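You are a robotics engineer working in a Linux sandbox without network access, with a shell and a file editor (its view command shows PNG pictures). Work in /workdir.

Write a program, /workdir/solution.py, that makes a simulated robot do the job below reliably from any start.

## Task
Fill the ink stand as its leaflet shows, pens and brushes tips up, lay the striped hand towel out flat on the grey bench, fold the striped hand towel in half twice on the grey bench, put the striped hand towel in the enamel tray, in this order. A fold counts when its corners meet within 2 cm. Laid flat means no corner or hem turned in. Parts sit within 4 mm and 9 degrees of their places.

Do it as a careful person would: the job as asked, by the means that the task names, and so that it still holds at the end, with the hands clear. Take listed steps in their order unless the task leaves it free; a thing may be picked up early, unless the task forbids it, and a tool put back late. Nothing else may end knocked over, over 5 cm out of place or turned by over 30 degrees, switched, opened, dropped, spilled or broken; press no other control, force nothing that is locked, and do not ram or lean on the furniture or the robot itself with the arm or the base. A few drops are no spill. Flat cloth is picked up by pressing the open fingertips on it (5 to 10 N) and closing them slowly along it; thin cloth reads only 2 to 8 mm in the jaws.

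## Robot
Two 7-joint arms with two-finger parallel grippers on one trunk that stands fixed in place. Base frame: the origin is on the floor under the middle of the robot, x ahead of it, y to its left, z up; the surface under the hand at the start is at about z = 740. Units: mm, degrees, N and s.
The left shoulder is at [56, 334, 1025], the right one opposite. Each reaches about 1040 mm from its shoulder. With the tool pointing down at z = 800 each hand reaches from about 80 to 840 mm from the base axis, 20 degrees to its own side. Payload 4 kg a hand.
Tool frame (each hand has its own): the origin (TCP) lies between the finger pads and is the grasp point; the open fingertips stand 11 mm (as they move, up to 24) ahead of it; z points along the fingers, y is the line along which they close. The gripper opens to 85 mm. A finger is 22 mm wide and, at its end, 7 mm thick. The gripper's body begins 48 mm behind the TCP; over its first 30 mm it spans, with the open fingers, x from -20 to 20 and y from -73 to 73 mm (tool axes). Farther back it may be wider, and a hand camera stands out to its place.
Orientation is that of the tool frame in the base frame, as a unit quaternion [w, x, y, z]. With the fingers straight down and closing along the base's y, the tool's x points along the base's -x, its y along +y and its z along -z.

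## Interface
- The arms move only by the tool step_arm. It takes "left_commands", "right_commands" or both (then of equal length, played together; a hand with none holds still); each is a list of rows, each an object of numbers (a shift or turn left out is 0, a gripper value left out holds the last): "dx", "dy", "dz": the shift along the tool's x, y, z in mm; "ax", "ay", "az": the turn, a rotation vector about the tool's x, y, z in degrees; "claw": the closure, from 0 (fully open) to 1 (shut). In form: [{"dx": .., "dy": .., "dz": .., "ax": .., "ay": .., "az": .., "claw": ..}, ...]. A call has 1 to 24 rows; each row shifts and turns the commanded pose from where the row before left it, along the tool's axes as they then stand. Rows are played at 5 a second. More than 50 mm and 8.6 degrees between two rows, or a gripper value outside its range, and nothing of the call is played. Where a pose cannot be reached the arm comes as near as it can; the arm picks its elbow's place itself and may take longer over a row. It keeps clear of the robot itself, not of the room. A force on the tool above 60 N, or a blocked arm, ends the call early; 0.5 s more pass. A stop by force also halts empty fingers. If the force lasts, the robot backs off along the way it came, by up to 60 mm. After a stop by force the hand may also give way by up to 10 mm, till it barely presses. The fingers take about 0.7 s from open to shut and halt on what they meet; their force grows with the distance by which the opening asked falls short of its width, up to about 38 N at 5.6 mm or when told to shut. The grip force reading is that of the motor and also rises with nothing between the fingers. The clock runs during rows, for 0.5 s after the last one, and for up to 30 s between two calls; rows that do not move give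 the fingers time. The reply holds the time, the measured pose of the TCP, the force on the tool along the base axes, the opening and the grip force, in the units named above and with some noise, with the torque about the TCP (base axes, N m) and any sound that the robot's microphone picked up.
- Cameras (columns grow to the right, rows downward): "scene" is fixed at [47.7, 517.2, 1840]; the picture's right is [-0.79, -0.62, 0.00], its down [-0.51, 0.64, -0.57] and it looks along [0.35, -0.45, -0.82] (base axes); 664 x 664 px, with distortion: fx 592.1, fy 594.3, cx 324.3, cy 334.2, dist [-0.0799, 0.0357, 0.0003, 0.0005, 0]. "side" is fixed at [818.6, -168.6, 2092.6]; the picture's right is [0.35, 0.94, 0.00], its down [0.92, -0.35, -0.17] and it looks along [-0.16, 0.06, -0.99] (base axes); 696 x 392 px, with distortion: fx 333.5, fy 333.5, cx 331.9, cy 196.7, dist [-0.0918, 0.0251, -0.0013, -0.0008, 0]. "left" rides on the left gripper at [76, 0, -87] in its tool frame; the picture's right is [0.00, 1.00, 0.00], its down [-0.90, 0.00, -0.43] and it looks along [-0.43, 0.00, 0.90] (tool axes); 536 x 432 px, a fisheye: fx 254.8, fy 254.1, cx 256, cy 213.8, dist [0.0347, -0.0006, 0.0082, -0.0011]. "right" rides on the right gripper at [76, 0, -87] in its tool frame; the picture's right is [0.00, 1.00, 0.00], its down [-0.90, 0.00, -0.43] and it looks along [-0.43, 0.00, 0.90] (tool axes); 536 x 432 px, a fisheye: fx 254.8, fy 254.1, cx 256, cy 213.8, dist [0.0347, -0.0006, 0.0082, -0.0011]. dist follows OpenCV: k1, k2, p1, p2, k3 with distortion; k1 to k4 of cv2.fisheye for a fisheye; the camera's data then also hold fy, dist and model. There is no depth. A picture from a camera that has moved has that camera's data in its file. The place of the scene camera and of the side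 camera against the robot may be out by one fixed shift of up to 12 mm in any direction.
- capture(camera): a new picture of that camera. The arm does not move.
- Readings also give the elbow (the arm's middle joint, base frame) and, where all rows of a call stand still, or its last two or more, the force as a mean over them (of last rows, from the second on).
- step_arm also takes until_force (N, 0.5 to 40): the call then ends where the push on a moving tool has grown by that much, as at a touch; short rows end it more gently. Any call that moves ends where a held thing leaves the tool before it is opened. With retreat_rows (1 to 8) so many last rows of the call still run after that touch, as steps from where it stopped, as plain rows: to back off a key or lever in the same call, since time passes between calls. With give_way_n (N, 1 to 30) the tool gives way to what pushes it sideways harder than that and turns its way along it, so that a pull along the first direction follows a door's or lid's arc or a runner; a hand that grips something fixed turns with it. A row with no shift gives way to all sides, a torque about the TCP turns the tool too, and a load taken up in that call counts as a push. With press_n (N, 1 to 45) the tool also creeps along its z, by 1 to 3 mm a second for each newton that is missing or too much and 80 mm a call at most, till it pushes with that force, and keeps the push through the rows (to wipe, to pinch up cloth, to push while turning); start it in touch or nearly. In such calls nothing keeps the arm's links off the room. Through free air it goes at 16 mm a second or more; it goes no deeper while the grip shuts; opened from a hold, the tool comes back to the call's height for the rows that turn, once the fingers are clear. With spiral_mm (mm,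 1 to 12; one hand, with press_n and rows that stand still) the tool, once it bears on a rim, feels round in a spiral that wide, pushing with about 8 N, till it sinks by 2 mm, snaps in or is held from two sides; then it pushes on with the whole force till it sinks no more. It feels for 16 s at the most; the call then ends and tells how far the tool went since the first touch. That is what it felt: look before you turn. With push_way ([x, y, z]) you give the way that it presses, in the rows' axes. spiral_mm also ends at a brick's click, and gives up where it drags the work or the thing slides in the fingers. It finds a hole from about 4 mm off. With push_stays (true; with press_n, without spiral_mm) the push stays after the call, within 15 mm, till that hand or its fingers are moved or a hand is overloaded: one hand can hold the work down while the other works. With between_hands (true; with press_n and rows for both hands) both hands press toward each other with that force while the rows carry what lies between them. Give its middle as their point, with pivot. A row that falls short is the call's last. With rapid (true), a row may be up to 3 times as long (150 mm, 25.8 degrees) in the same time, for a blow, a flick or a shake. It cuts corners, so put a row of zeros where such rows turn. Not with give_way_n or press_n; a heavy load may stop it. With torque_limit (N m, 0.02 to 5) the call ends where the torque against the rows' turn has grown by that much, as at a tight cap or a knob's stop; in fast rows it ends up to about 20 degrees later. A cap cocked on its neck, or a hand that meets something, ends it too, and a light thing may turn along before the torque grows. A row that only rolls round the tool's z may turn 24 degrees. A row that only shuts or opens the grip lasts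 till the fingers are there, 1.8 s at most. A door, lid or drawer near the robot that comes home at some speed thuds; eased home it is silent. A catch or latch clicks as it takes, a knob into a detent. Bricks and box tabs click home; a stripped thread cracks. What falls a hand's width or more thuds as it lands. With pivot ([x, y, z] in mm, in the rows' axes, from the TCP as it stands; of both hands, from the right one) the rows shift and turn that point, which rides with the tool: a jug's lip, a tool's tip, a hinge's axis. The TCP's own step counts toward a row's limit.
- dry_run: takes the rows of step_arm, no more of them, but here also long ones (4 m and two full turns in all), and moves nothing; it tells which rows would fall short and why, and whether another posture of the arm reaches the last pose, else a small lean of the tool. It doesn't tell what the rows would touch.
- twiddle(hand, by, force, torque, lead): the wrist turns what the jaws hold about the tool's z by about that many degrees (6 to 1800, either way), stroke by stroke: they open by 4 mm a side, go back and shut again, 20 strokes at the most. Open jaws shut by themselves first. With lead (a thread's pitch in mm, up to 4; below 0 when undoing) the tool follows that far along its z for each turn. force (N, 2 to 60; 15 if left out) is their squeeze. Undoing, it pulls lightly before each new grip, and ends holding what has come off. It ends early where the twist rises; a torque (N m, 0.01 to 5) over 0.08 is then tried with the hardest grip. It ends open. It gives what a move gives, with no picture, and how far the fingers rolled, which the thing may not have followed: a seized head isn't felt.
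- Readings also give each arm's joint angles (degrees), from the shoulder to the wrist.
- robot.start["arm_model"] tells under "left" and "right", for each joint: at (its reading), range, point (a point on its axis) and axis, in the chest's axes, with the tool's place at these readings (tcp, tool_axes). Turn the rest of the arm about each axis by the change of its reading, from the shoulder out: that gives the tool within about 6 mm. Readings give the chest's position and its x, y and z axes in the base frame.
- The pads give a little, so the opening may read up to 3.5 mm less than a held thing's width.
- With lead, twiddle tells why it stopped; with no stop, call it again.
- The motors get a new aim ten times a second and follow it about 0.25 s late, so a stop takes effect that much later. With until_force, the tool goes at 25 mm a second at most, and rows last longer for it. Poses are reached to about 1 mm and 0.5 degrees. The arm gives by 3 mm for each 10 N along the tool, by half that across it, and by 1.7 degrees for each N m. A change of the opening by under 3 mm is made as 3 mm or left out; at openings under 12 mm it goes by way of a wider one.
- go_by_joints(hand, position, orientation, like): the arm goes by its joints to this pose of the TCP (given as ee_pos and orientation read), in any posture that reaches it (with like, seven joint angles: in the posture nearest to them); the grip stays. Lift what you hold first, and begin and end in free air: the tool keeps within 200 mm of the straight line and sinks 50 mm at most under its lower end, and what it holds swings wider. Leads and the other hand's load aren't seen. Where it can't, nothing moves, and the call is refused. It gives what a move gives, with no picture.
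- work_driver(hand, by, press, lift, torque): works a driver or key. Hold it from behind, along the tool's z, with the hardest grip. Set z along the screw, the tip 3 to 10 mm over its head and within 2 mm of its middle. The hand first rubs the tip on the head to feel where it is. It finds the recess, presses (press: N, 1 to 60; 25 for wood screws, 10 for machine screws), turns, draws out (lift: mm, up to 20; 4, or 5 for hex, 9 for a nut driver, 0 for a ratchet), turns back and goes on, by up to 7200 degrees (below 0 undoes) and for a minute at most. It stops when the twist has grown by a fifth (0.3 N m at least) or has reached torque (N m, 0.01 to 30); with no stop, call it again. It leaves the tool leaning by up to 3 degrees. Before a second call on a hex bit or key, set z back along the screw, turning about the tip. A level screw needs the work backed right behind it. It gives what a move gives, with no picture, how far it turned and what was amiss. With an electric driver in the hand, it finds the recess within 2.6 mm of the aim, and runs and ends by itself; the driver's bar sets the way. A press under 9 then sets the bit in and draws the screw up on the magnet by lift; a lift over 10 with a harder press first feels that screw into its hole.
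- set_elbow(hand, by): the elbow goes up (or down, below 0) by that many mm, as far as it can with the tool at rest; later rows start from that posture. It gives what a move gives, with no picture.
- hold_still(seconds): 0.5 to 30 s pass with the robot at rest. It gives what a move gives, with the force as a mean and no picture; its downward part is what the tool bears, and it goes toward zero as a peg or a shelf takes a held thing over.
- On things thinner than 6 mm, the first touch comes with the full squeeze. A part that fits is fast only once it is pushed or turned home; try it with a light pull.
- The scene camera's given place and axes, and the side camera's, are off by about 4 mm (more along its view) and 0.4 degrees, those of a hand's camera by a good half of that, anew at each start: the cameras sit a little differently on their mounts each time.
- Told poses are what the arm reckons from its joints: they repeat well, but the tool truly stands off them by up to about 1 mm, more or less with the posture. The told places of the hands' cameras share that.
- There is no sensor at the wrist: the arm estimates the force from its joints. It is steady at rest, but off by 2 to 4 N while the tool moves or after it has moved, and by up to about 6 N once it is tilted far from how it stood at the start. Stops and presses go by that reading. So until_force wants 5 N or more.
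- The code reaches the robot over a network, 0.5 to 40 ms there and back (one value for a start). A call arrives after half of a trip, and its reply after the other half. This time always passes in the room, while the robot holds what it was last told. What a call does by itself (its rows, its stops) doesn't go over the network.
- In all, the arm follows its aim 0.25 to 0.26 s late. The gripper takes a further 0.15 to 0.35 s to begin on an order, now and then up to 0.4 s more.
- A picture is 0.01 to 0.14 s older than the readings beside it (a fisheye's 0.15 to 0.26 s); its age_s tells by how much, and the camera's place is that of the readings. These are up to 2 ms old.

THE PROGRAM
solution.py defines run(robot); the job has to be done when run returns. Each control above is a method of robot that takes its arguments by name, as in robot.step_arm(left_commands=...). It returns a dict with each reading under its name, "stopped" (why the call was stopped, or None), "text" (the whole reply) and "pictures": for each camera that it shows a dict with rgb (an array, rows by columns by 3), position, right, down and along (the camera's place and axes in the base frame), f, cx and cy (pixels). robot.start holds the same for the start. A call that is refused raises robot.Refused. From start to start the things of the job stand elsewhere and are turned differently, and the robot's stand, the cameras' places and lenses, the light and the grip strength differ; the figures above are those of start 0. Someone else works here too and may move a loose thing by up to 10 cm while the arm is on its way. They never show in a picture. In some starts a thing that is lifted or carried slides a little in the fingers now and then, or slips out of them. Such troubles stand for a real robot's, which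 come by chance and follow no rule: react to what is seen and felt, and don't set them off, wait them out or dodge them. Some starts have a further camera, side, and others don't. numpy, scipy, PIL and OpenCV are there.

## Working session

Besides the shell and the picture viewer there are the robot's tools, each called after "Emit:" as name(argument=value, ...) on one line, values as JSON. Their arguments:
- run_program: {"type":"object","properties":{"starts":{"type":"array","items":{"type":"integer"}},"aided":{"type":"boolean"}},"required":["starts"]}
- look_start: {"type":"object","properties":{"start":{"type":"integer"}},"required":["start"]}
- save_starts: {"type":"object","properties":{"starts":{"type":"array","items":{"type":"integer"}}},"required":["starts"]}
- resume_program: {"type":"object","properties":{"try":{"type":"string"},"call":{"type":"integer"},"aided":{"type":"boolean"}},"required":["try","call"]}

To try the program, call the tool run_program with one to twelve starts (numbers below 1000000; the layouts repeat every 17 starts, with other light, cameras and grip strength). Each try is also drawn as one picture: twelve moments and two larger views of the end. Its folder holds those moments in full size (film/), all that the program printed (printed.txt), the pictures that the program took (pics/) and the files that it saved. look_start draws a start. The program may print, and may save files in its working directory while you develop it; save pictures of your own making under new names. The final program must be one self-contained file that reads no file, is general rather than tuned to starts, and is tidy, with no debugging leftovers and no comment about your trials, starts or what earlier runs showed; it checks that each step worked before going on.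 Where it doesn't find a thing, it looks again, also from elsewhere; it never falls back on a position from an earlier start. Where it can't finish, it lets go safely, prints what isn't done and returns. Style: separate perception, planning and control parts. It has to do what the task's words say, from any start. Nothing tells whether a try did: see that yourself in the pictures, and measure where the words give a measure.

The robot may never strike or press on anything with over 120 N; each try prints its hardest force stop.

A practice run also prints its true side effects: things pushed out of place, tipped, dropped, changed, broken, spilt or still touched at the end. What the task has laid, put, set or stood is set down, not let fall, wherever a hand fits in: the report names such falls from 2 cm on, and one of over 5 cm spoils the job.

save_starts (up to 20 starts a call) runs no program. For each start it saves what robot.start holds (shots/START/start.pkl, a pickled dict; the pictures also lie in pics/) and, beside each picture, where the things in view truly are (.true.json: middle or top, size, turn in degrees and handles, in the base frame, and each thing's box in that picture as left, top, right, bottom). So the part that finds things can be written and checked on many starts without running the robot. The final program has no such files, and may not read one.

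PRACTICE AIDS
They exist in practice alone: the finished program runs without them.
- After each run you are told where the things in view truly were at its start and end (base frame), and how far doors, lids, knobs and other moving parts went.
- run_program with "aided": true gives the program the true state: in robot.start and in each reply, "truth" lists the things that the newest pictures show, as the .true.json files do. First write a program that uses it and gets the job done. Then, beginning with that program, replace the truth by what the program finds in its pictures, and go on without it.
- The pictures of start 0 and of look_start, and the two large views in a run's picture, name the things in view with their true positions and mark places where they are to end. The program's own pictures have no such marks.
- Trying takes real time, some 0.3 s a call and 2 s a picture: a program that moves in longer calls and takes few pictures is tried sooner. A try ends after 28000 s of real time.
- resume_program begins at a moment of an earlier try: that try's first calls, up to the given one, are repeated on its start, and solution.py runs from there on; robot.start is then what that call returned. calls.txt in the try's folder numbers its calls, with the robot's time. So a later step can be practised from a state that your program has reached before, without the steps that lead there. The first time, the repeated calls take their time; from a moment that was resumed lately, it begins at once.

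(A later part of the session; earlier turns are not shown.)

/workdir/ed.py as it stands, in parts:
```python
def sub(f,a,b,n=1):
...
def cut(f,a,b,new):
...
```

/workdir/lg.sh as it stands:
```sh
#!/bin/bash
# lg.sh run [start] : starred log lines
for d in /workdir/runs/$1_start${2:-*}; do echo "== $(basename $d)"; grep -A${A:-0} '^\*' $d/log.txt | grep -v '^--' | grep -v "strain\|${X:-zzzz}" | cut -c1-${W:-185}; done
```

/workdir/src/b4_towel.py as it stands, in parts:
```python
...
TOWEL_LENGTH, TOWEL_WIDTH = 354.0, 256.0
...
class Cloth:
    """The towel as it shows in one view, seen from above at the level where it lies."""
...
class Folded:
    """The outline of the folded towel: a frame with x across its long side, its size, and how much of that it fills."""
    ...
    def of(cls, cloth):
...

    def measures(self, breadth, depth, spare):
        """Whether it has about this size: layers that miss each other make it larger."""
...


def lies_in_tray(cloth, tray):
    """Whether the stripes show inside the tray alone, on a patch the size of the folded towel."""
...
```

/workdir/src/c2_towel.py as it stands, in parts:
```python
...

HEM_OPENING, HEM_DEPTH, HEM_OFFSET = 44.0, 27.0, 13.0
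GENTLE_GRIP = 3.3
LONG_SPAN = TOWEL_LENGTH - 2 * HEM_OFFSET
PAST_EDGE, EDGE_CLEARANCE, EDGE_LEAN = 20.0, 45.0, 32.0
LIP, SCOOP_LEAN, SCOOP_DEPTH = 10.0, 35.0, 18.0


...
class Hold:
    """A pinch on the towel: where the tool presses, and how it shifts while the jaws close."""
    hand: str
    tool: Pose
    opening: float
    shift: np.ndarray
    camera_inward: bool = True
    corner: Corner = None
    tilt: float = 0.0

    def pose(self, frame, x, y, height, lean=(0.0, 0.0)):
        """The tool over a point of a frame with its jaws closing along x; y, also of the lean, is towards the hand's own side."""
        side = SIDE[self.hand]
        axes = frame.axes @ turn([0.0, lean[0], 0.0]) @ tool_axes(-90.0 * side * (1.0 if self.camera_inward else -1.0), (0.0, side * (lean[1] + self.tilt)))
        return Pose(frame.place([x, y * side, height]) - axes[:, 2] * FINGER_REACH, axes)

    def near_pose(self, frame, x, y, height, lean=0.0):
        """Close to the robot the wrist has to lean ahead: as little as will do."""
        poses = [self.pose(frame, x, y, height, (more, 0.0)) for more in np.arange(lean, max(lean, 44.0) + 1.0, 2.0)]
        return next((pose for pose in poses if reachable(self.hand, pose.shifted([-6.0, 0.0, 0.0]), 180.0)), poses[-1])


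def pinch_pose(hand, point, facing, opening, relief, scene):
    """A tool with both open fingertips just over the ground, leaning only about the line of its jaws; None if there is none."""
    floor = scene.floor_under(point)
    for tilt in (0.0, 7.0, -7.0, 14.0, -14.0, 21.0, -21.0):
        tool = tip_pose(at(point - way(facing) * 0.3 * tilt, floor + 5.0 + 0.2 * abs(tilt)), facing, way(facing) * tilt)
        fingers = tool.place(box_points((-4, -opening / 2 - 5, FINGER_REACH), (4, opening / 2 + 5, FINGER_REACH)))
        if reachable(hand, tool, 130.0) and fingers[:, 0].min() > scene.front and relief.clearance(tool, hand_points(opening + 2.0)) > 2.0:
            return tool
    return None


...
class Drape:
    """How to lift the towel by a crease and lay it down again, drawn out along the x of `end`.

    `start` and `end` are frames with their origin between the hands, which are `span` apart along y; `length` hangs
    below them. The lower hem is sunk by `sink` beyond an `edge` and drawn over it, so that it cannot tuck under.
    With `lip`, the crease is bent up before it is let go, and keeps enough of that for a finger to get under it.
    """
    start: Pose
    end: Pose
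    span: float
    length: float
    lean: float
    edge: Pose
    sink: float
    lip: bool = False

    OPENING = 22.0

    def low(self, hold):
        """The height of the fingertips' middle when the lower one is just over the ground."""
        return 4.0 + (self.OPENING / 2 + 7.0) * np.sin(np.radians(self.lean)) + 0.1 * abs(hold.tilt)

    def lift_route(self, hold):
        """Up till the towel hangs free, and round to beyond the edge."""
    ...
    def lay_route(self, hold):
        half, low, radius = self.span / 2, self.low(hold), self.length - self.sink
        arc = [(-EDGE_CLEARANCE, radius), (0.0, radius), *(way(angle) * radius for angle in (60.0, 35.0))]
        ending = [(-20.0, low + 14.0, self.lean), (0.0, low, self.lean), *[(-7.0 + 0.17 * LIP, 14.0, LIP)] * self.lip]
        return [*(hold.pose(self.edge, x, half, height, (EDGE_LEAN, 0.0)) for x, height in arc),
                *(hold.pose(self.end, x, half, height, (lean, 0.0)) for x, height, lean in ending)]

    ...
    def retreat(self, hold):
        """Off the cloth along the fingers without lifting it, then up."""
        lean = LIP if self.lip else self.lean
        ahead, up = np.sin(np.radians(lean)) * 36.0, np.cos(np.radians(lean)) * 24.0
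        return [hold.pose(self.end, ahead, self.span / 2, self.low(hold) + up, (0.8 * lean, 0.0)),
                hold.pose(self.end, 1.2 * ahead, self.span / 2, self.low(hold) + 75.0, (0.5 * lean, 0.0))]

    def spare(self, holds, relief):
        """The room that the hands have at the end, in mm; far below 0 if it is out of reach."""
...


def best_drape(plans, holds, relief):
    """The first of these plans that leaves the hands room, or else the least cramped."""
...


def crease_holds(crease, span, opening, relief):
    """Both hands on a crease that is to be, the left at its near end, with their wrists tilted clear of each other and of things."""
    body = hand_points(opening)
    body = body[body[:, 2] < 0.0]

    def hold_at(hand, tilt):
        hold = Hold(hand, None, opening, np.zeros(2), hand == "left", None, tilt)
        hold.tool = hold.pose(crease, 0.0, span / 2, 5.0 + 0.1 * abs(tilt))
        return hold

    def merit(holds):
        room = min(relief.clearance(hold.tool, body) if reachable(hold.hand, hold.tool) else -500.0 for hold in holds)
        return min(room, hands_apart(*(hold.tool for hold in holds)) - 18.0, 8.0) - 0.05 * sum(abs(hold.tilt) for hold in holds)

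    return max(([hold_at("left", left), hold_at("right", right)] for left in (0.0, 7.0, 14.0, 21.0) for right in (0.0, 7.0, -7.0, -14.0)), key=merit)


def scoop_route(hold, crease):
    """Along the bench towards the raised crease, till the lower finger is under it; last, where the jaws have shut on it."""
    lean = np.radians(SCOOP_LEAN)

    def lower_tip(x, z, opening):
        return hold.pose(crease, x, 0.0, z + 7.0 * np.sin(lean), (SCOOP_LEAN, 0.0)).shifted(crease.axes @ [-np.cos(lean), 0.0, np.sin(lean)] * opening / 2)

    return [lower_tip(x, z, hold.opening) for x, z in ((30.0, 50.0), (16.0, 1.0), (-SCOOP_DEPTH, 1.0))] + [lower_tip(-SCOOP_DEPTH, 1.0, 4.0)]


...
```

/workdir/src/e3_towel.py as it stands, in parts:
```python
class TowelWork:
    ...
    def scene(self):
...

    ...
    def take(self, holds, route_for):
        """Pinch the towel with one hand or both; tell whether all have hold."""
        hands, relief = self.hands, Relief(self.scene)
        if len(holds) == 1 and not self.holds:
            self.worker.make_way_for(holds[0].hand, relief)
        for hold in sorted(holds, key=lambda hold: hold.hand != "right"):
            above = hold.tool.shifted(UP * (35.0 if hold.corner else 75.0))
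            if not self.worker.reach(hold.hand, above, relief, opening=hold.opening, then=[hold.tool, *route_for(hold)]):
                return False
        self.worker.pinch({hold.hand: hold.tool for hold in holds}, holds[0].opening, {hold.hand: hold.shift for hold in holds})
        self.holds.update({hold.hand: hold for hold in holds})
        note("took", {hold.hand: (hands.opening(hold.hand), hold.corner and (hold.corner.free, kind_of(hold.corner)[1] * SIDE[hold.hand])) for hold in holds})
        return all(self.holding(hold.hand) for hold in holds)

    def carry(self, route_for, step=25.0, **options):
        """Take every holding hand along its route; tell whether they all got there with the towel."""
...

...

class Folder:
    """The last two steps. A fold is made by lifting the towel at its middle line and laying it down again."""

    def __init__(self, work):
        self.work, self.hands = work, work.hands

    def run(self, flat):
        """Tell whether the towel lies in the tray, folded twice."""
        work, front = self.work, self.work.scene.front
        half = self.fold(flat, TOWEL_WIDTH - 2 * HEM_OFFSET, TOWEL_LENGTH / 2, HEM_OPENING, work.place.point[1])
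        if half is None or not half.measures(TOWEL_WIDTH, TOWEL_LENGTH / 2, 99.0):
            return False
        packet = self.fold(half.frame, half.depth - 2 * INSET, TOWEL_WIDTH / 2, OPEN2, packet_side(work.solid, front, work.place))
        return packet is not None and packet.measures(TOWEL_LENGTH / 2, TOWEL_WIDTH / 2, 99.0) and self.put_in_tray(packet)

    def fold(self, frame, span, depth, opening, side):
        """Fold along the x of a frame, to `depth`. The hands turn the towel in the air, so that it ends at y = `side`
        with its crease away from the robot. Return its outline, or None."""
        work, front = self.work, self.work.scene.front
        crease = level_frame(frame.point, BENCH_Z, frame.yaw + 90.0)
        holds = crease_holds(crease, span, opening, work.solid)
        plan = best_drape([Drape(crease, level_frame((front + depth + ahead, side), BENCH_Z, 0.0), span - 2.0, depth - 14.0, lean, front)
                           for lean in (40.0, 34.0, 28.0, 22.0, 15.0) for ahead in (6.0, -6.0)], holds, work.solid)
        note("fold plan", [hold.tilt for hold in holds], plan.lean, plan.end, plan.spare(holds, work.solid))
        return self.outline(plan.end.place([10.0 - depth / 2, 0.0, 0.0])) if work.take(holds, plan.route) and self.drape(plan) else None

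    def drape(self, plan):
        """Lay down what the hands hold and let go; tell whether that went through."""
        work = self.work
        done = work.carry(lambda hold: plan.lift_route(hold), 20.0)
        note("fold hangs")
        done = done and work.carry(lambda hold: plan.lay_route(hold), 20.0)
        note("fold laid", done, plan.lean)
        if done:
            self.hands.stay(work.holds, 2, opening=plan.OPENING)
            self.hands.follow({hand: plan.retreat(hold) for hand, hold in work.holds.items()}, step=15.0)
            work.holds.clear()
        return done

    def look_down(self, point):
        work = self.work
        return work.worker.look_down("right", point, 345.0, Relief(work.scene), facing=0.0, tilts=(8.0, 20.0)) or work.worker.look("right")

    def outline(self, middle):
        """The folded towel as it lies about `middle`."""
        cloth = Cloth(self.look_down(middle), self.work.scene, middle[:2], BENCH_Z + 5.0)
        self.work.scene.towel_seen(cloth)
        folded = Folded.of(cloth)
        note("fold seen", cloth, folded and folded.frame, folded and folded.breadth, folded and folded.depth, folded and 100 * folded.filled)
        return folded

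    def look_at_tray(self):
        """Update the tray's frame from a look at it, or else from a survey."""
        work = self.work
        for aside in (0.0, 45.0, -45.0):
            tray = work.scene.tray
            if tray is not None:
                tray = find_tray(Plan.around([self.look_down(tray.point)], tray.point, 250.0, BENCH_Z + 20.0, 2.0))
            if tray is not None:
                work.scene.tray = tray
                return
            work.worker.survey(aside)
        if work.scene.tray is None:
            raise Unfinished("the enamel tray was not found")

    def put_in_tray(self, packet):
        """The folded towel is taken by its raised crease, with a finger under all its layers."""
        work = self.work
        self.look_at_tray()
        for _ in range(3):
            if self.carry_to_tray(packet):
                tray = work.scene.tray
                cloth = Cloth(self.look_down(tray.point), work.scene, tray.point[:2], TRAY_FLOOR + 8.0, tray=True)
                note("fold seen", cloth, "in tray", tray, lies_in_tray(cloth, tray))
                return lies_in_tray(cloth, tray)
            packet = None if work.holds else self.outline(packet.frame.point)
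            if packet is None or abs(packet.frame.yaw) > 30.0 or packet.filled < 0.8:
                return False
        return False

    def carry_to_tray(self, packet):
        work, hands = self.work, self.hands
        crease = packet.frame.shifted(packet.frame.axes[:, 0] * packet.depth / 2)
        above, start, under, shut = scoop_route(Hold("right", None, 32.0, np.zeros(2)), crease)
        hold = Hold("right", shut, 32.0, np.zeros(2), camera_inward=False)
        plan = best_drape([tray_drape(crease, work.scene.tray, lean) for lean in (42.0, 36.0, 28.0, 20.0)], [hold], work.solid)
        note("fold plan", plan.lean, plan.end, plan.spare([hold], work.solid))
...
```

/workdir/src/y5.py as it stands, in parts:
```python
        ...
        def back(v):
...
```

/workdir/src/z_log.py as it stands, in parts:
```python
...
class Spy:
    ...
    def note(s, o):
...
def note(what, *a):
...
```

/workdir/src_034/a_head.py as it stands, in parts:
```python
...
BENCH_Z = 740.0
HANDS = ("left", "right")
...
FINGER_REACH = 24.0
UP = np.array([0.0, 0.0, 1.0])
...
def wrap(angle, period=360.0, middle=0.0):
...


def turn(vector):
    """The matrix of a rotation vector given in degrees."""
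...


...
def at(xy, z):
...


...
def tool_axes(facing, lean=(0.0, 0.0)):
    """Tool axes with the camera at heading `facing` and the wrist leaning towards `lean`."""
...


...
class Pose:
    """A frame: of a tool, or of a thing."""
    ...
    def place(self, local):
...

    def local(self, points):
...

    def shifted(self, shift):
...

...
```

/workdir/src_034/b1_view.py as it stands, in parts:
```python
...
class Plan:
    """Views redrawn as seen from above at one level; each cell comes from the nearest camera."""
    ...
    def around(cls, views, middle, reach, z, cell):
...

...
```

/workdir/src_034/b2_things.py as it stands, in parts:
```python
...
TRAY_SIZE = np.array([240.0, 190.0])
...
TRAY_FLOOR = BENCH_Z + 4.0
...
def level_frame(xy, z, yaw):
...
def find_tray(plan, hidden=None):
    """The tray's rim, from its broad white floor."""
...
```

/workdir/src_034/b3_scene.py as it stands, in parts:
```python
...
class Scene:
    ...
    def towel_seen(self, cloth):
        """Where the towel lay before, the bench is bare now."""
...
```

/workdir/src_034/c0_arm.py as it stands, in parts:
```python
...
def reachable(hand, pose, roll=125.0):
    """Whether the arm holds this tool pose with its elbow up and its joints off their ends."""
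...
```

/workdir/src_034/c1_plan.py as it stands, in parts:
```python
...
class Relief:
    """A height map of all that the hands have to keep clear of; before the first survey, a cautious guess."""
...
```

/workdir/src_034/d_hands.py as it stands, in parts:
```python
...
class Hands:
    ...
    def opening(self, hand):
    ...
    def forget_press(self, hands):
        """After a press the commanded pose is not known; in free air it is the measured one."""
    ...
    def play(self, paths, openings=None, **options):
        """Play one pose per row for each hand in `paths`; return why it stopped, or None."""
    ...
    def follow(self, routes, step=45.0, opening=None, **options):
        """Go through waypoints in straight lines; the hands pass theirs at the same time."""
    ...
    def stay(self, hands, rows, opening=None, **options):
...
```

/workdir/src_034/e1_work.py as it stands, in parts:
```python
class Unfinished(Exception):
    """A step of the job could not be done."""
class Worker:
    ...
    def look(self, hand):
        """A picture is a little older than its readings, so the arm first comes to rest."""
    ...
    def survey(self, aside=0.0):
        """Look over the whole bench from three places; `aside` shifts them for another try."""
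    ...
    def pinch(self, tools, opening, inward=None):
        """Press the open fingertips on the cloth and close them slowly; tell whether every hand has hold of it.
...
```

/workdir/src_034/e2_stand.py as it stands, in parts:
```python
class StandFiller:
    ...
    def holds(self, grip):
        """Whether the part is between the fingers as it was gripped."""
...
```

View /workdir/v/m.png

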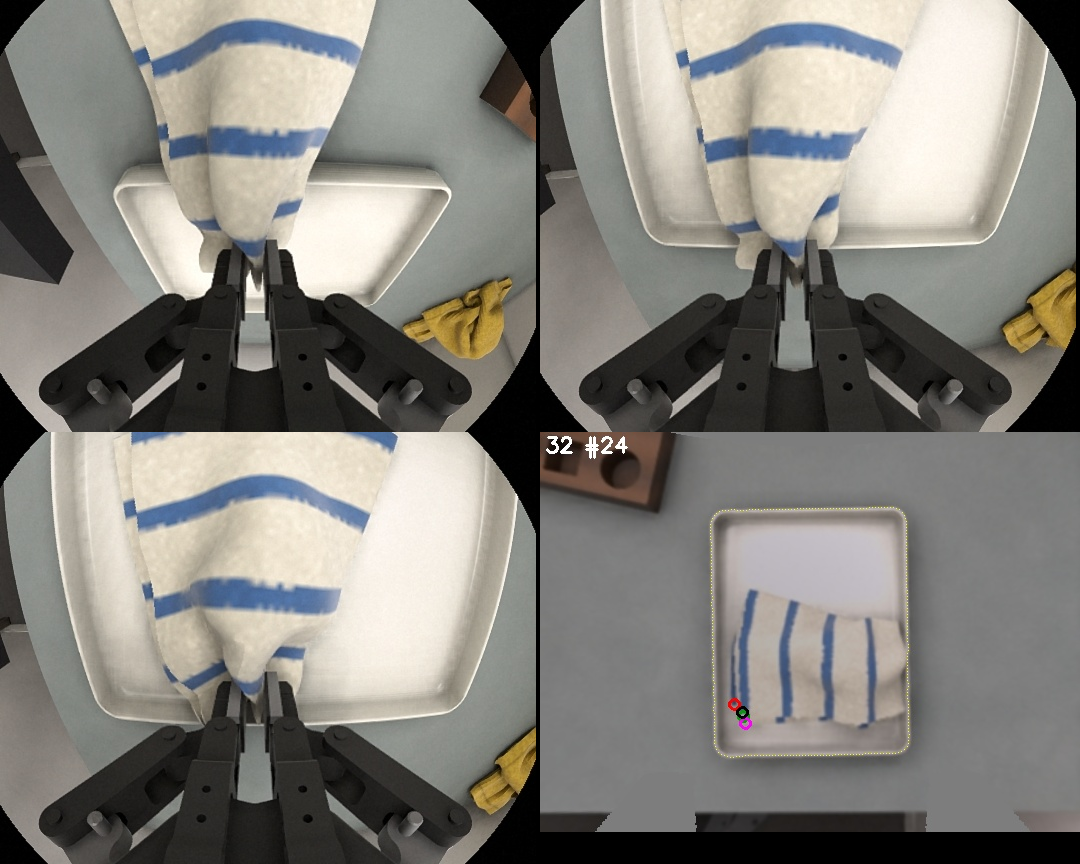

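```bash
cd /workdir && cat ed.py
python - <<'E'
from ed import *
sub('c2_towel',"GENTLE_GRIP = 3.3\n","")
sub('c2_towel',"LIP, SCOOP_LEAN, SCOOP_DEPTH = 10.0, 35.0, 18.0\n","RIDGE_OPENING, RIDGE_INSET = 78.0, 16.0\nTWO_LAYER_GRIP, FOUR_LAYER_GRIP = 3.3, 7.6\n")
sub('c2_towel','''    corner: Corner = None
    tilt: float = 0.0
''','''    corner: Corner = None
    tilt: float = 0.0
    grip: float = 0.0
''')
sub('c2_towel','''    """A pinch on the towel: where the tool presses, and how it shifts while the jaws close."""''','''    """A pinch on the towel: where the tool presses, how it shifts while the jaws close, and how far they close."""''')
sub('c2_towel','''    With `lip`, the crease is bent up before it is let go, and keeps enough of that for a finger to get under it.
''','')
sub('c2_towel',"    lip: bool = False\n","")
sub('c2_towel',", *[(-7.0 + 0.17 * LIP, 14.0, LIP)] * self.lip]","]")
sub('c2_towel',"        lean = LIP if self.lip else self.lean\n","        lean = self.lean\n")
sub('c2_towel',"def crease_holds(crease, span, opening, relief):","def crease_holds(crease, span, opening, grip, relief):")
sub('c2_towel','''hand == "left", None, tilt)''','''hand == "left", None, tilt, grip)''')
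cut('c2_towel',"def scoop_route",None,'''def trailing_pose(frame, x, height, lean=0.0):
    """The fingertips over the x of a frame, the jaws closing across it and the camera looking back."""
    axes = frame.axes @ turn([0.0, lean, 0.0]) @ tool_axes(180.0)
    return Pose(frame.place([x, 0.0, height]) - axes[:, 2] * FINGER_REACH, axes)


def leading_end(packet):
    """Where to pinch a ridge into the folded towel's right end, as a frame with x pointing out of that end."""
    return level_frame(packet.frame.place([packet.depth / 2 - TOWEL_WIDTH / 4 - 2.0, RIDGE_INSET - packet.breadth / 2, 0.0]), BENCH_Z, packet.frame.yaw - 90.0)


def tray_routes(start, tray):
    """Ways to draw the folded towel over the tray's side and across it. It stays low, for hanging free it would curl up."""
    middle = level_frame(tray.point, TRAY_FLOOR, wrap(tray.yaw, 180.0) - 90.0)
    end, routes = TRAY_SIZE[1] / 2 - RIDGE_INSET - 7.0, []
    for aside in sorted((-25.0, 0.0, 25.0), key=lambda aside: abs(aside - middle.local(start.point)[1])):
        across = middle.shifted(middle.axes[:, 1] * aside)
        before = np.clip(across.local(start.point)[0] + 50.0, -135.0, -95.0)
        steps = [(before, 62.0, -20.0), (-70.0, 62.0, -20.0), (25.0, 52.0, -15.0), (end, 30.0, -5.0), (end, 12.0, 0.0)]
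        routes.append([trailing_pose(start, 0.0, 56.0, -16.0), *(trailing_pose(across, *step) for step in steps)])
    return routes
''')
cut('e1_work',"    def pinch",None,'''    def pinch(self, tools, opening, inward, grip):
        """Press the open fingertips on the cloth and close them slowly, with a level shift `inward` for each hand.

        A ridge of several layers is closed on only as far as `grip`: squeezed harder, its inner layers are pushed out.
        """
        hands = self.hands
        hands.follow({hand: [tool] for hand, tool in tools.items()}, until_force=10.0)
        hands.stay(tools, 5, press_n=9.0)
        last = grip + 10.7 if grip else 0.0
        shares = np.linspace(0.0, 1.0, int((opening - last) / 6.1) + 2)[1:]
        openings = [*(opening + (last - opening) * shares), *[grip] * (grip > 0.0)]
        paths = {hand: [hands.aim[hand].shifted(at(inward[hand], 0.0) * (1.0 - width / opening)) for width in openings] for hand in tools}
        hands.play(paths, openings, press_n=9.0)
        if not grip and max(hands.opening(hand) for hand in tools) > 4.5:
            hands.stay(tools, 4, opening=0.0, press_n=3.0)
        hands.follow({hand: [hands.aim[hand].shifted(UP * 12.0)] for hand in tools})
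        hands.forget_press(tools)

    def unpinch(self, names, opening):
        """The reverse of a pinch, from just above the ground: the fingertips spread the ridge out again."""
        hands = self.hands
        hands.follow({hand: [hands.aim[hand].shifted(-UP * 14.0)] for hand in names}, until_force=7.0)
        hands.stay(names, 3, press_n=7.0)
        openings = np.linspace(16.0, opening, int(opening / 8.0))
        hands.play({hand: [hands.aim[hand]] * len(openings) for hand in names}, openings, press_n=7.0)
        hands.follow({hand: [hands.aim[hand].shifted(UP * 50.0)] for hand in names})
        hands.forget_press(names)
''')
sub('e3_towel',"{hold.hand: hold.shift for hold in holds})","{hold.hand: hold.shift for hold in holds}, holds[0].grip)")
cut('e3_towel',"class Folder:",None,'''class Folder:
    """The last two steps. A fold is made by lifting the towel at its middle line and laying it down again."""

    def __init__(self, work):
        self.work, self.hands = work, work.hands

    def run(self, flat):
        """Tell whether the towel lies in the tray, folded twice."""
        solid = self.work.solid
        crease, span = level_frame(flat.point, BENCH_Z, flat.yaw + 90.0), TOWEL_WIDTH - 2 * HEM_OFFSET
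        half = self.fold(crease, crease_holds(crease, span, HEM_OPENING, 0.0, solid), span, TOWEL_LENGTH / 2, 63.0)
        if half is None or not half.measures(TOWEL_WIDTH, TOWEL_LENGTH / 2, 99.0):
            return False
        span = TOWEL_LENGTH / 2 - HEM_OFFSET - CREASE_OFFSET
        crease = level_frame(half.frame.place([half.depth / 2 - CREASE_OFFSET - span / 2, 0.0, 0.0]), BENCH_Z, half.frame.yaw + 90.0)
        packet = self.fold(crease, crease_holds(crease, span, 50.0, TWO_LAYER_GRIP, solid), span, TOWEL_WIDTH / 2, 50.0)
        return packet is not None and packet.measures(TOWEL_LENGTH / 2, TOWEL_WIDTH / 2, 99.0) and self.put_in_tray(packet)

    def fold(self, crease, holds, span, depth, sink):
        """The hands turn the towel in the air, so that it ends with the new crease away from the robot. Return its outline, or None."""
        work, edge = self.work, self.work.edge
        plan = best_drape([Drape(crease, edge.shifted([depth + ahead, 0.0, 0.0]), span - 2.0, depth - 14.0, lean, edge, sink)
                           for lean in (40.0, 34.0, 28.0, 22.0, 15.0) for ahead in (6.0, -6.0)], holds, work.solid)
        note("fold plan", [hold.tilt for hold in holds], plan.lean, plan.end, plan.spare(holds, work.solid))
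        if not self.take_all_layers(holds, plan.route) or not work.carry(plan.route, 20.0):
            return None
        note("fold laid", plan.lean)
        self.hands.stay(HANDS, 2, opening=plan.OPENING)
        self.hands.follow({hand: plan.retreat(hold) for hand, hold in work.holds.items()}, step=15.0)
        work.holds.clear()
        return self.outline(plan.end.place([10.0 - depth / 2, 0.0, 0.0]))

    def take_all_layers(self, holds, route_for):
        """A pinch that reads too thin is spread out and made anew."""
        work = self.work
        for _ in range(3):
            if work.take(holds, route_for) and all(self.hands.opening(hold.hand) > hold.grip + 0.5 for hold in holds):
                return True
            if not work.holds:
                break
            work.worker.unpinch(list(work.holds), holds[0].opening)
            work.holds.clear()
        return False

    def look_down(self, point):
        work = self.work
        return work.worker.look_down("right", point, 345.0, Relief(work.scene), facing=0.0, tilts=(8.0, 20.0)) or work.worker.look("right")

    def outline(self, middle):
        """The folded towel as it lies about `middle`."""
        cloth = Cloth(self.look_down(middle), self.work.scene, middle[:2], BENCH_Z + 5.0)
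        self.work.scene.towel_seen(cloth)
        folded = Folded.of(cloth)
        note("fold seen", cloth, folded and folded.frame, folded and folded.breadth, folded and folded.depth, folded and 100 * folded.filled)
        return folded

    def look_at_tray(self):
        """Update the tray's frame from a look at it, or else from a survey."""
        work = self.work
        for aside in (0.0, 45.0, -45.0):
            tray = work.scene.tray
            if tray is not None:
                tray = find_tray(Plan.around([self.look_down(tray.point)], tray.point, 250.0, BENCH_Z + 20.0, 2.0))
            if tray is not None:
                work.scene.tray = tray
                return
            work.worker.survey(aside)
        if work.scene.tray is None:
            raise Unfinished("the enamel tray was not found")

    def put_in_tray(self, packet):
        """The folded towel is pinched at one end and drawn into the tray."""
        work, hands = self.work, self.hands
        self.look_at_tray()
        tray, start = work.scene.tray, leading_end(packet)
        hold = Hold("right", trailing_pose(start, 0.0, 12.0), RIDGE_OPENING, np.zeros(2), grip=FOUR_LAYER_GRIP)
        routes = tray_routes(start, tray)
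        route = next((route for route in routes if all(reachable("right", pose, 135.0) for pose in route)), routes[-1])
        if not self.take_all_layers([hold], lambda _: route) or not work.carry(lambda _: route, 15.0):
            return False
        work.worker.unpinch(["right"], RIDGE_OPENING)
        work.holds.clear()
        cloth = Cloth(self.look_down(tray.point), work.scene, tray.point[:2], TRAY_FLOOR + 8.0, tray=True)
        note("fold seen", cloth, "in tray", tray, lies_in_tray(cloth, tray))
        return lies_in_tray(cloth, tray)
''')
sub('c2_towel',"HEM_OPENING, HEM_DEPTH, HEM_OFFSET = 44.0, 27.0, 13.0","HEM_OPENING, HEM_DEPTH, HEM_OFFSET, CREASE_OFFSET = 44.0, 27.0, 13.0, 22.0")
E
grep -n "def reachable" -A22 src/c0_arm.py; grep -n "def find_tray" -A22 src/b2_things.py; grep -n TRAY_ src/b2_things.py | head -3; cat src/b3_scene.py
```

```text
def sub(f,a,b,n=1):
    f='/workdir/src/'+f+'.py'; s=open(f).read(); assert a in s,(f,a); open(f,'w').write(s.replace(a,b) if n==0 else s.replace(a,b,n))
def cut(f,a,b,new):
    f='/workdir/src/'+f+'.py'; s=open(f).read(); i=s.index(a); j=s.index(b,i) if b else len(s); open(f,'w').write(s[:i]+new+s[j:])
def add(f,new):
    open('/workdir/src/'+f+'.py','a').write(new)
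18:def reachable(hand, pose, roll=125.0):
19-    """Whether the arm holds this tool pose with its elbow up and its joints off their ends."""
20-    span = pose.point - pose.axes[:, 2] * HAND_LENGTH - shoulder(hand)
21-    length = np.linalg.norm(span)
22-    if not 262.0 < length < 715.0:
23-        return False
24-    bend = np.arccos((length ** 2 + FOREARM ** 2 - UPPER_ARM ** 2) / (2 * length * FOREARM))
25-    forearm = unit(span) * np.cos(bend) - unit(UP - unit(span) * unit(span)[2]) * np.sin(bend)
26-    return angle_between(forearm, pose.axes[:, 2]) < 110.0 and wrist_roll(hand, pose) < roll
27-
28-
29-def line_of(hand, start, end, rows):
30-    """Tool poses on the way from one to another, with the roll kept inside the wrist's range."""
31-    first, last = facing_and_lean(hand, start.axes), facing_and_lean(hand, end.axes)
32-    poses = []
33-    for share in np.arange(1, rows + 1) / rows:
34-        angles = first + (last - first) * share
35-        poses.append(Pose(start.point + (end.point - start.point) * share, tool_axes(angles[0], angles[1:])))
36-    return poses
37-
38-
39-def rows_needed(hand, start, end, step):
40-    change = facing_and_lean(hand, end.axes) - facing_and_lean(hand, start.axes)
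206:def find_tray(plan, hidden=None):
207-    """The tray's rim, from its broad white floor."""
208-    white = coloured(plan, "white") if hidden is None else coloured(plan, "white") & ~hidden
209-    white = closed(white, 10 / plan.cell) & ~grown(coloured(plan, "stripe"), 6 / plan.cell)
210-    for piece in blobs(opened(white, 28 / plan.cell), 22000 / plan.cell ** 2):
211-        middle, angle, length, width = plan.rectangle(piece)
212-        if 205 < length < 275 and 160 < width < 225:
213-            return level_frame(middle, TRAY_TOP, angle)
214-    return None
215-
216-
217-def find_towel(plan, hidden):
218-    """The mask of the towel: the cream and blue patch that has the most stripes."""
219-    stripes = coloured(plan, "stripe") & ~hidden
220-    cloth = (coloured(plan, "cream") | stripes | coloured(plan, "white")) & ~hidden
221-    pieces = blobs(opened(closed(cloth, 4 / plan.cell), 4 / plan.cell), 3000 / plan.cell ** 2)
222-    best = max(pieces, key=lambda piece: (piece & stripes).sum(), default=None)
223-    if best is None or plan.area(best & stripes) < 200:
224-        return None
225-    return ndimage.binary_fill_holes(best)
226-
227-
228-def whiteness(tones):
9:TRAY_SIZE = np.array([240.0, 190.0])
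10:TRAY_TOP = BENCH_Z + 25.0
11:TRAY_FLOOR = BENCH_Z + 4.0
@dataclass
class Scene:
    """What is known of the bench: from a survey, and from closer looks since."""
    plan: Plan
    bench: np.ndarray
    bare: np.ndarray
    front: float
    leaflet: Pose
    behind: np.ndarray
    stand: Pose
    board: Pose
    board_size: np.ndarray
    tray: Pose
    towel: np.ndarray = None
    spots: dict = field(default_factory=dict)
    seated: set = field(default_factory=set)

    def resample(self, mask, plan):
        return self.plan.values(mask, plan.xy) > 0.5

    def furniture(self, plan, tray=True):
        """Mask in another plan of all that cannot be the towel on the bench."""
        mask = ~self.resample(self.bench & ~self.behind, plan)
        if self.board is not None:
            mask |= plan.inside(footprint(self.board, self.board_size + 4.0)) & ~coloured(plan, "stripe") & (plan.tones[..., 2] < -0.15)
        if tray and self.tray is not None:
            mask |= plan.inside(footprint(self.tray, TRAY_SIZE + 14.0))
        return mask

    def floor_under(self, xy):
        for frame, size, z in ((self.stand, STAND_SIZE, STAND_TOP), (self.board, self.board_size, BOARD_TOP), (self.tray, TRAY_SIZE, TRAY_FLOOR)):
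            if frame is not None and (np.abs(frame.local(at(xy, 0.0))[:2]) < size / 2).all():
                return z
        return BENCH_Z

    def towel_middle(self):
        return None if self.towel is None else self.plan.xy[self.towel].mean(0)

    def towel_seen(self, cloth):
        """Where the towel lay before, the bench is bare now."""
        if self.towel is not None:
            self.bare |= grown(self.towel, 8) & self.bench
        mask = cloth.plan.values(cloth.mask, self.plan.xy) > 0.5
        self.towel = mask if mask.any() else None

    def towel_moved(self, place):
        """Till it is seen again, the towel is taken to lie about a place."""
        if self.towel is not None:
            self.bare |= grown(self.towel, 8) & self.bench
        self.towel = self.plan.inside(footprint(place, (200.0, 260.0)))

    def seat_of(self, part, turned=0.0):
        return level_frame(self.stand.place(at(part.seat, 0.0)), SEAT_Z, self.stand.yaw + turned)


SURVEY_LOW, SURVEY_HIGH = (150.0, -860.0), (1000.0, 580.0)


def find_bench(plan, before):
    """The mask of the bench's top and the x of its front edge, which things may hide in part."""
    grey = opened(closed(coloured(plan, "bench"), 2), 6)
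    bench = hull_of(blobs(grey, 1)[0]) if before is None else grown(before.bench, 4)
    columns = (grey & bench).any(0) & (np.abs(plan.xy[0, :, 1] - plan.xy[bench][:, 1].mean()) < 450.0)
    front = float(np.percentile(plan.xy[(grey & bench)[:, columns].argmax(0), 0, 0], 30))
    return (bench if before is None else before.bench) & (plan.xy[..., 0] >= front), front


def read_scene(views, before):
    """Make a Scene from views that cover the bench. A stand or tray that is covered now is taken to be where it was `before`."""
    plan = Plan(views, SURVEY_LOW, SURVEY_HIGH, BENCH_Z + 20.0, 2.0)
    ground = Plan(views, SURVEY_LOW, SURVEY_HIGH, BENCH_Z, 2.0)
    bench, front = find_bench(ground, before)
    leaflet, behind = find_leaflet(plan)
    board, board_size = find_board(plan)
    shaded = (np.abs(plan.tones[..., 1:]) < 0.06).all(-1) & (plan.tones[..., 0] < 0.15) & (plan.tones[..., 0] > -0.4)
    scene = Scene(plan, bench, closed(shaded & plan.seen, 3) & bench, front, leaflet, behind, find_stand(plan, behind),
                  board, board_size, find_tray(plan, behind | ~grown(bench, 20)))
    if before is not None:
        scene.stand, scene.tray, scene.seated = scene.stand or before.stand, scene.tray or before.tray, before.seated
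    scene.towel = find_towel(plan, scene.furniture(plan))
    for part in PARTS:
        if part not in scene.seated:
            scene.spots[part] = loose_spots(part, views, scene, SURVEY_LOW, SURVEY_HIGH)
    return scene


def loose_spots(part, views, scene, low, high):
    """Places on the bench where a part may be; those on the stand or the towel come last."""
    spots = part_spots(part, views, low, high, lambda plan: ~scene.resample(shrunk(scene.bench, 5) & ~scene.behind, plan))
    inner = shrunk(scene.towel, 8) if scene.towel is not None else np.zeros_like(scene.bench)

    def doubt(spot):
        return (scene.floor_under(spot) == STAND_TOP) + float(scene.plan.values(inner, spot))

    return sorted(spots, key=doubt)


def shows_seated(view, scene, part):
    """Whether the part shows where its seat would put it."""
    seat = scene.seat_of(part)
    if part.shape is POT:
        found = fit_pot([view], seat.point[:2], (SEAT_Z,))
        return found is not None and distance(found.point, seat.point) < 5.0
    points = np.outer(np.arange(60.0, 101.0, 4.0), UP) if part.shape is PEN else ring_points(6.0, BOTTLE.height)
    pixels = view.project(seat.place(points))
    light, red, blue = view.sample(view.tones, pixels).T
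    if part.colour == "black":
        return bool(np.mean((np.abs(red - 0.03) < 0.1) & (light < 0.0)) > 0.7)
    return bool(view.sample(grown(coloured(view, part.colour), 1).astype(np.float32), pixels).mean() > 0.6)
```

```bash
cd /workdir && W=170 ./lg.sh 035 | tail -60
```

```text
== 035_start32
* place [442.  -37.4 740. ] 2.0 298.0
* #16 t148 inspect right area 1.00 C0.99 h0 f78 c2:4 S0.95 h3 f78 c3:4 S0.94 h0 f78 c0:3 C0.88 h3 f78 c1:5 | open 1.0 top 6 z [1 1 1 1]
* #16 t148 open [449.6 -32.3] 4.7 [] | open 1.0 top 6 z [1 1 1 1]
* FLAT
* #16 t148 fold plan [0.0, 0.0] 40.0 [481.  -37.4] 0.0 7.7 meet [253 257 353 351 440 429] x [ 39  13 269 291] | open 1.0 top 6 z [1 1 1 1]
* #24 t181 took {'left': (2.5, None), 'right': (2.5, None)} l->c1:157 r->c3:159 | open 0.92 top 23 z [1 1 1 1]
* #26 t188 fold hangs meet [251 251  10  33 261 241] x [-55 -54 -43 -74] | open 0.11 top 218 z [46 43 42 50]
* #27 t193 fold laid True 40.0 meet [255 257   7   9 264 248] x [21 23 20 23] | open 0.51 top 27 z [1 1 1 3]
* #33 t204 fold seen area 0.50 [405.  -34.4] 0.0 261.0 178.0 97.5 meet [255 257   7   9 264 248] x [22 24 20 23] | open 0.54 top 7 z [1 1 1 3]
* #33 t204 fold plan [7.0, 7.0] 40.0 [432.  -37.4] 0.0 23.2 meet [255 257   7   9 264 248] x [22 24 20 23] | open 0.54 top 7 z [1 1 1 3]
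* #40 t227 took {'left': (2.5, None), 'right': (2.8, None)} l->c1:109 r->c3:183 | open 0.46 top 34 z [2 1 1 1]
* #42 t233 fold hangs meet [ 11  59 169 147 139 176] x [-63  47 -12 -64] | open 0.17 top 172 z [46  1 -5 56]
* #43 t237 fold laid True 40.0 meet [  6  60 195 198 200 192] x [ 26  -9 -61  30] | open 0.34 top 37 z [  1 -67 -36   3]
* #49 t249 fold seen area 0.32 [365. -63.] -1.7 232.4 164.3 75.0 meet [  6  60 193 195 198 190] x [ 26  -2 -57  29] | open 0.35 top 33 z [  1 -68 -43   3]
* REDO
* #55 t254 inspect right area 0.32 S1.00 h3 f78 FALSE S0.90 h0 f78 c0:4 | open 0.35 top 33 z [  1 -68 -43   3]
* #55 t254 open None [] | open 0.35 top 33 z [  1 -68 -43   3]
* #62 t275 took {'right': (3.6, (78.0, 1.0))} r->c3:72 | open 0.32 top 34 z [  1 -67 -45   3]
* #71 t294 inspect left area 0.39 C0.68 h28 f78 FALSE | open 0.4 top 85 z [24  2  1 22]
* #77 t309 took {'left': (2.8, None)} l->c2:22 | open 0.4 top 85 z [24  2  1 22]
* #80 t315 stretched 328.5 | open 0.18 top 302 z [213 131 259 209]
* #82 t320 shaken | open 0.22 top 301 z [216 123 264 210]
* #85 t325 trail left area 0.22 False [91, 80, 63] | open 0.3 top 110 z [28  1 72 20]
* #95 t341 inspect left area 0.51 C0.96 h11 f78 c1:1 C0.62 h25 f46 c2:6 C0.54 h54 f72 c0:24 | open 0.48 top 52 z [ 1  7  8 15]
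* #100 t357 took {'left': (2.5, (78.0, 1.0))} l->c1:18 | open 0.47 top 52 z [ 1  1 10 14]
* #103 t363 stretched 354.1 | open 0.2 top 302 z [212 274 103 217]
* #105 t369 shaken | open 0.21 top 300 z [208 274  85 213]
* #108 t374 trail left area 0.24 False [63, 124, 103] | open 0.37 top 111 z [22 79 10 27]
* #118 t390 inspect left area 0.52 C0.87 h24 f48 FALSE C0.78 h7 f78 c2:5 S0.67 h5 f30 c0:3 C0.42 h11 f28 FALSE C0.40 h7 f50 c1:5 | open 0.48 top 52 z [1 2 1 6]
* #123 t403 took {'left': (2.5, (78.0, 1.0))} l->c2:18 | open 0.44 top 52 z [1 3 1 6]
* #126 t410 stretched 364.5 | open 0.2 top 313 z [217 214 275 220]
* #128 t414 shaken | open 0.18 top 300 z [206 140 277 209]
* #141 t437 inspect right area 0.29 S0.94 h7 f36 FALSE C0.79 h0 f38 c2:5 S0.50 h0 f74 c0:5 S0.43 h15 f34 FALSE | open 0.28 top 35 z [1 1 1 2]
* #141 t437 open None [] | open 0.28 top 35 z [1 1 1 2]
* #148 t454 took {'left': (2.8, (38.0, 1.0)), 'right': (2.8, (36.0, 1.0))} l->c2:1 r->c0:78 | open 0.27 top 46 z [ 1  1 14  1]
* #151 t460 stretched 363.4 | open 0.18 top 320 z [204 188 287 219]
* #153 t465 shaken | open 0.2 top 313 z [193 134 286 227]
* #166 t485 inspect right area 0.27 S0.98 h12 f52 c3:22 C0.85 h7 f48 FALSE C0.44 h15 f12 FALSE | open 0.27 top 47 z [1 1 1 2]
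* #166 t485 open None [] | open 0.27 top 47 z [1 1 1 2]
* #173 t506 took {'left': (2.5, (48.0, 1.0)), 'right': (2.5, (52.0, -1.0))} l->c1:29 r->c3:19 | open 0.24 top 36 z [7 1 1 1]
* #176 t514 stretched 350.3 | open 0.16 top 302 z [181 230 194 245]
* #178 t518 shaken | open 0.19 top 301 z [179 240 204 250]
* #181 t524 trail left area 0.10 False [17, 22, 26] | open 0.16 top 111 z [ 1 38  1 57]
* #195 t547 inspect right area 0.37 S0.96 h0 f42 c0:2 S0.94 h5 f68 c3:3 C0.62 h0 f42 c1:4 | open 0.37 top 32 z [ 9  1  1 16]
* #195 t547 open None [] | open 0.37 top 32 z [ 9  1  1 16]
* LIMIT
```

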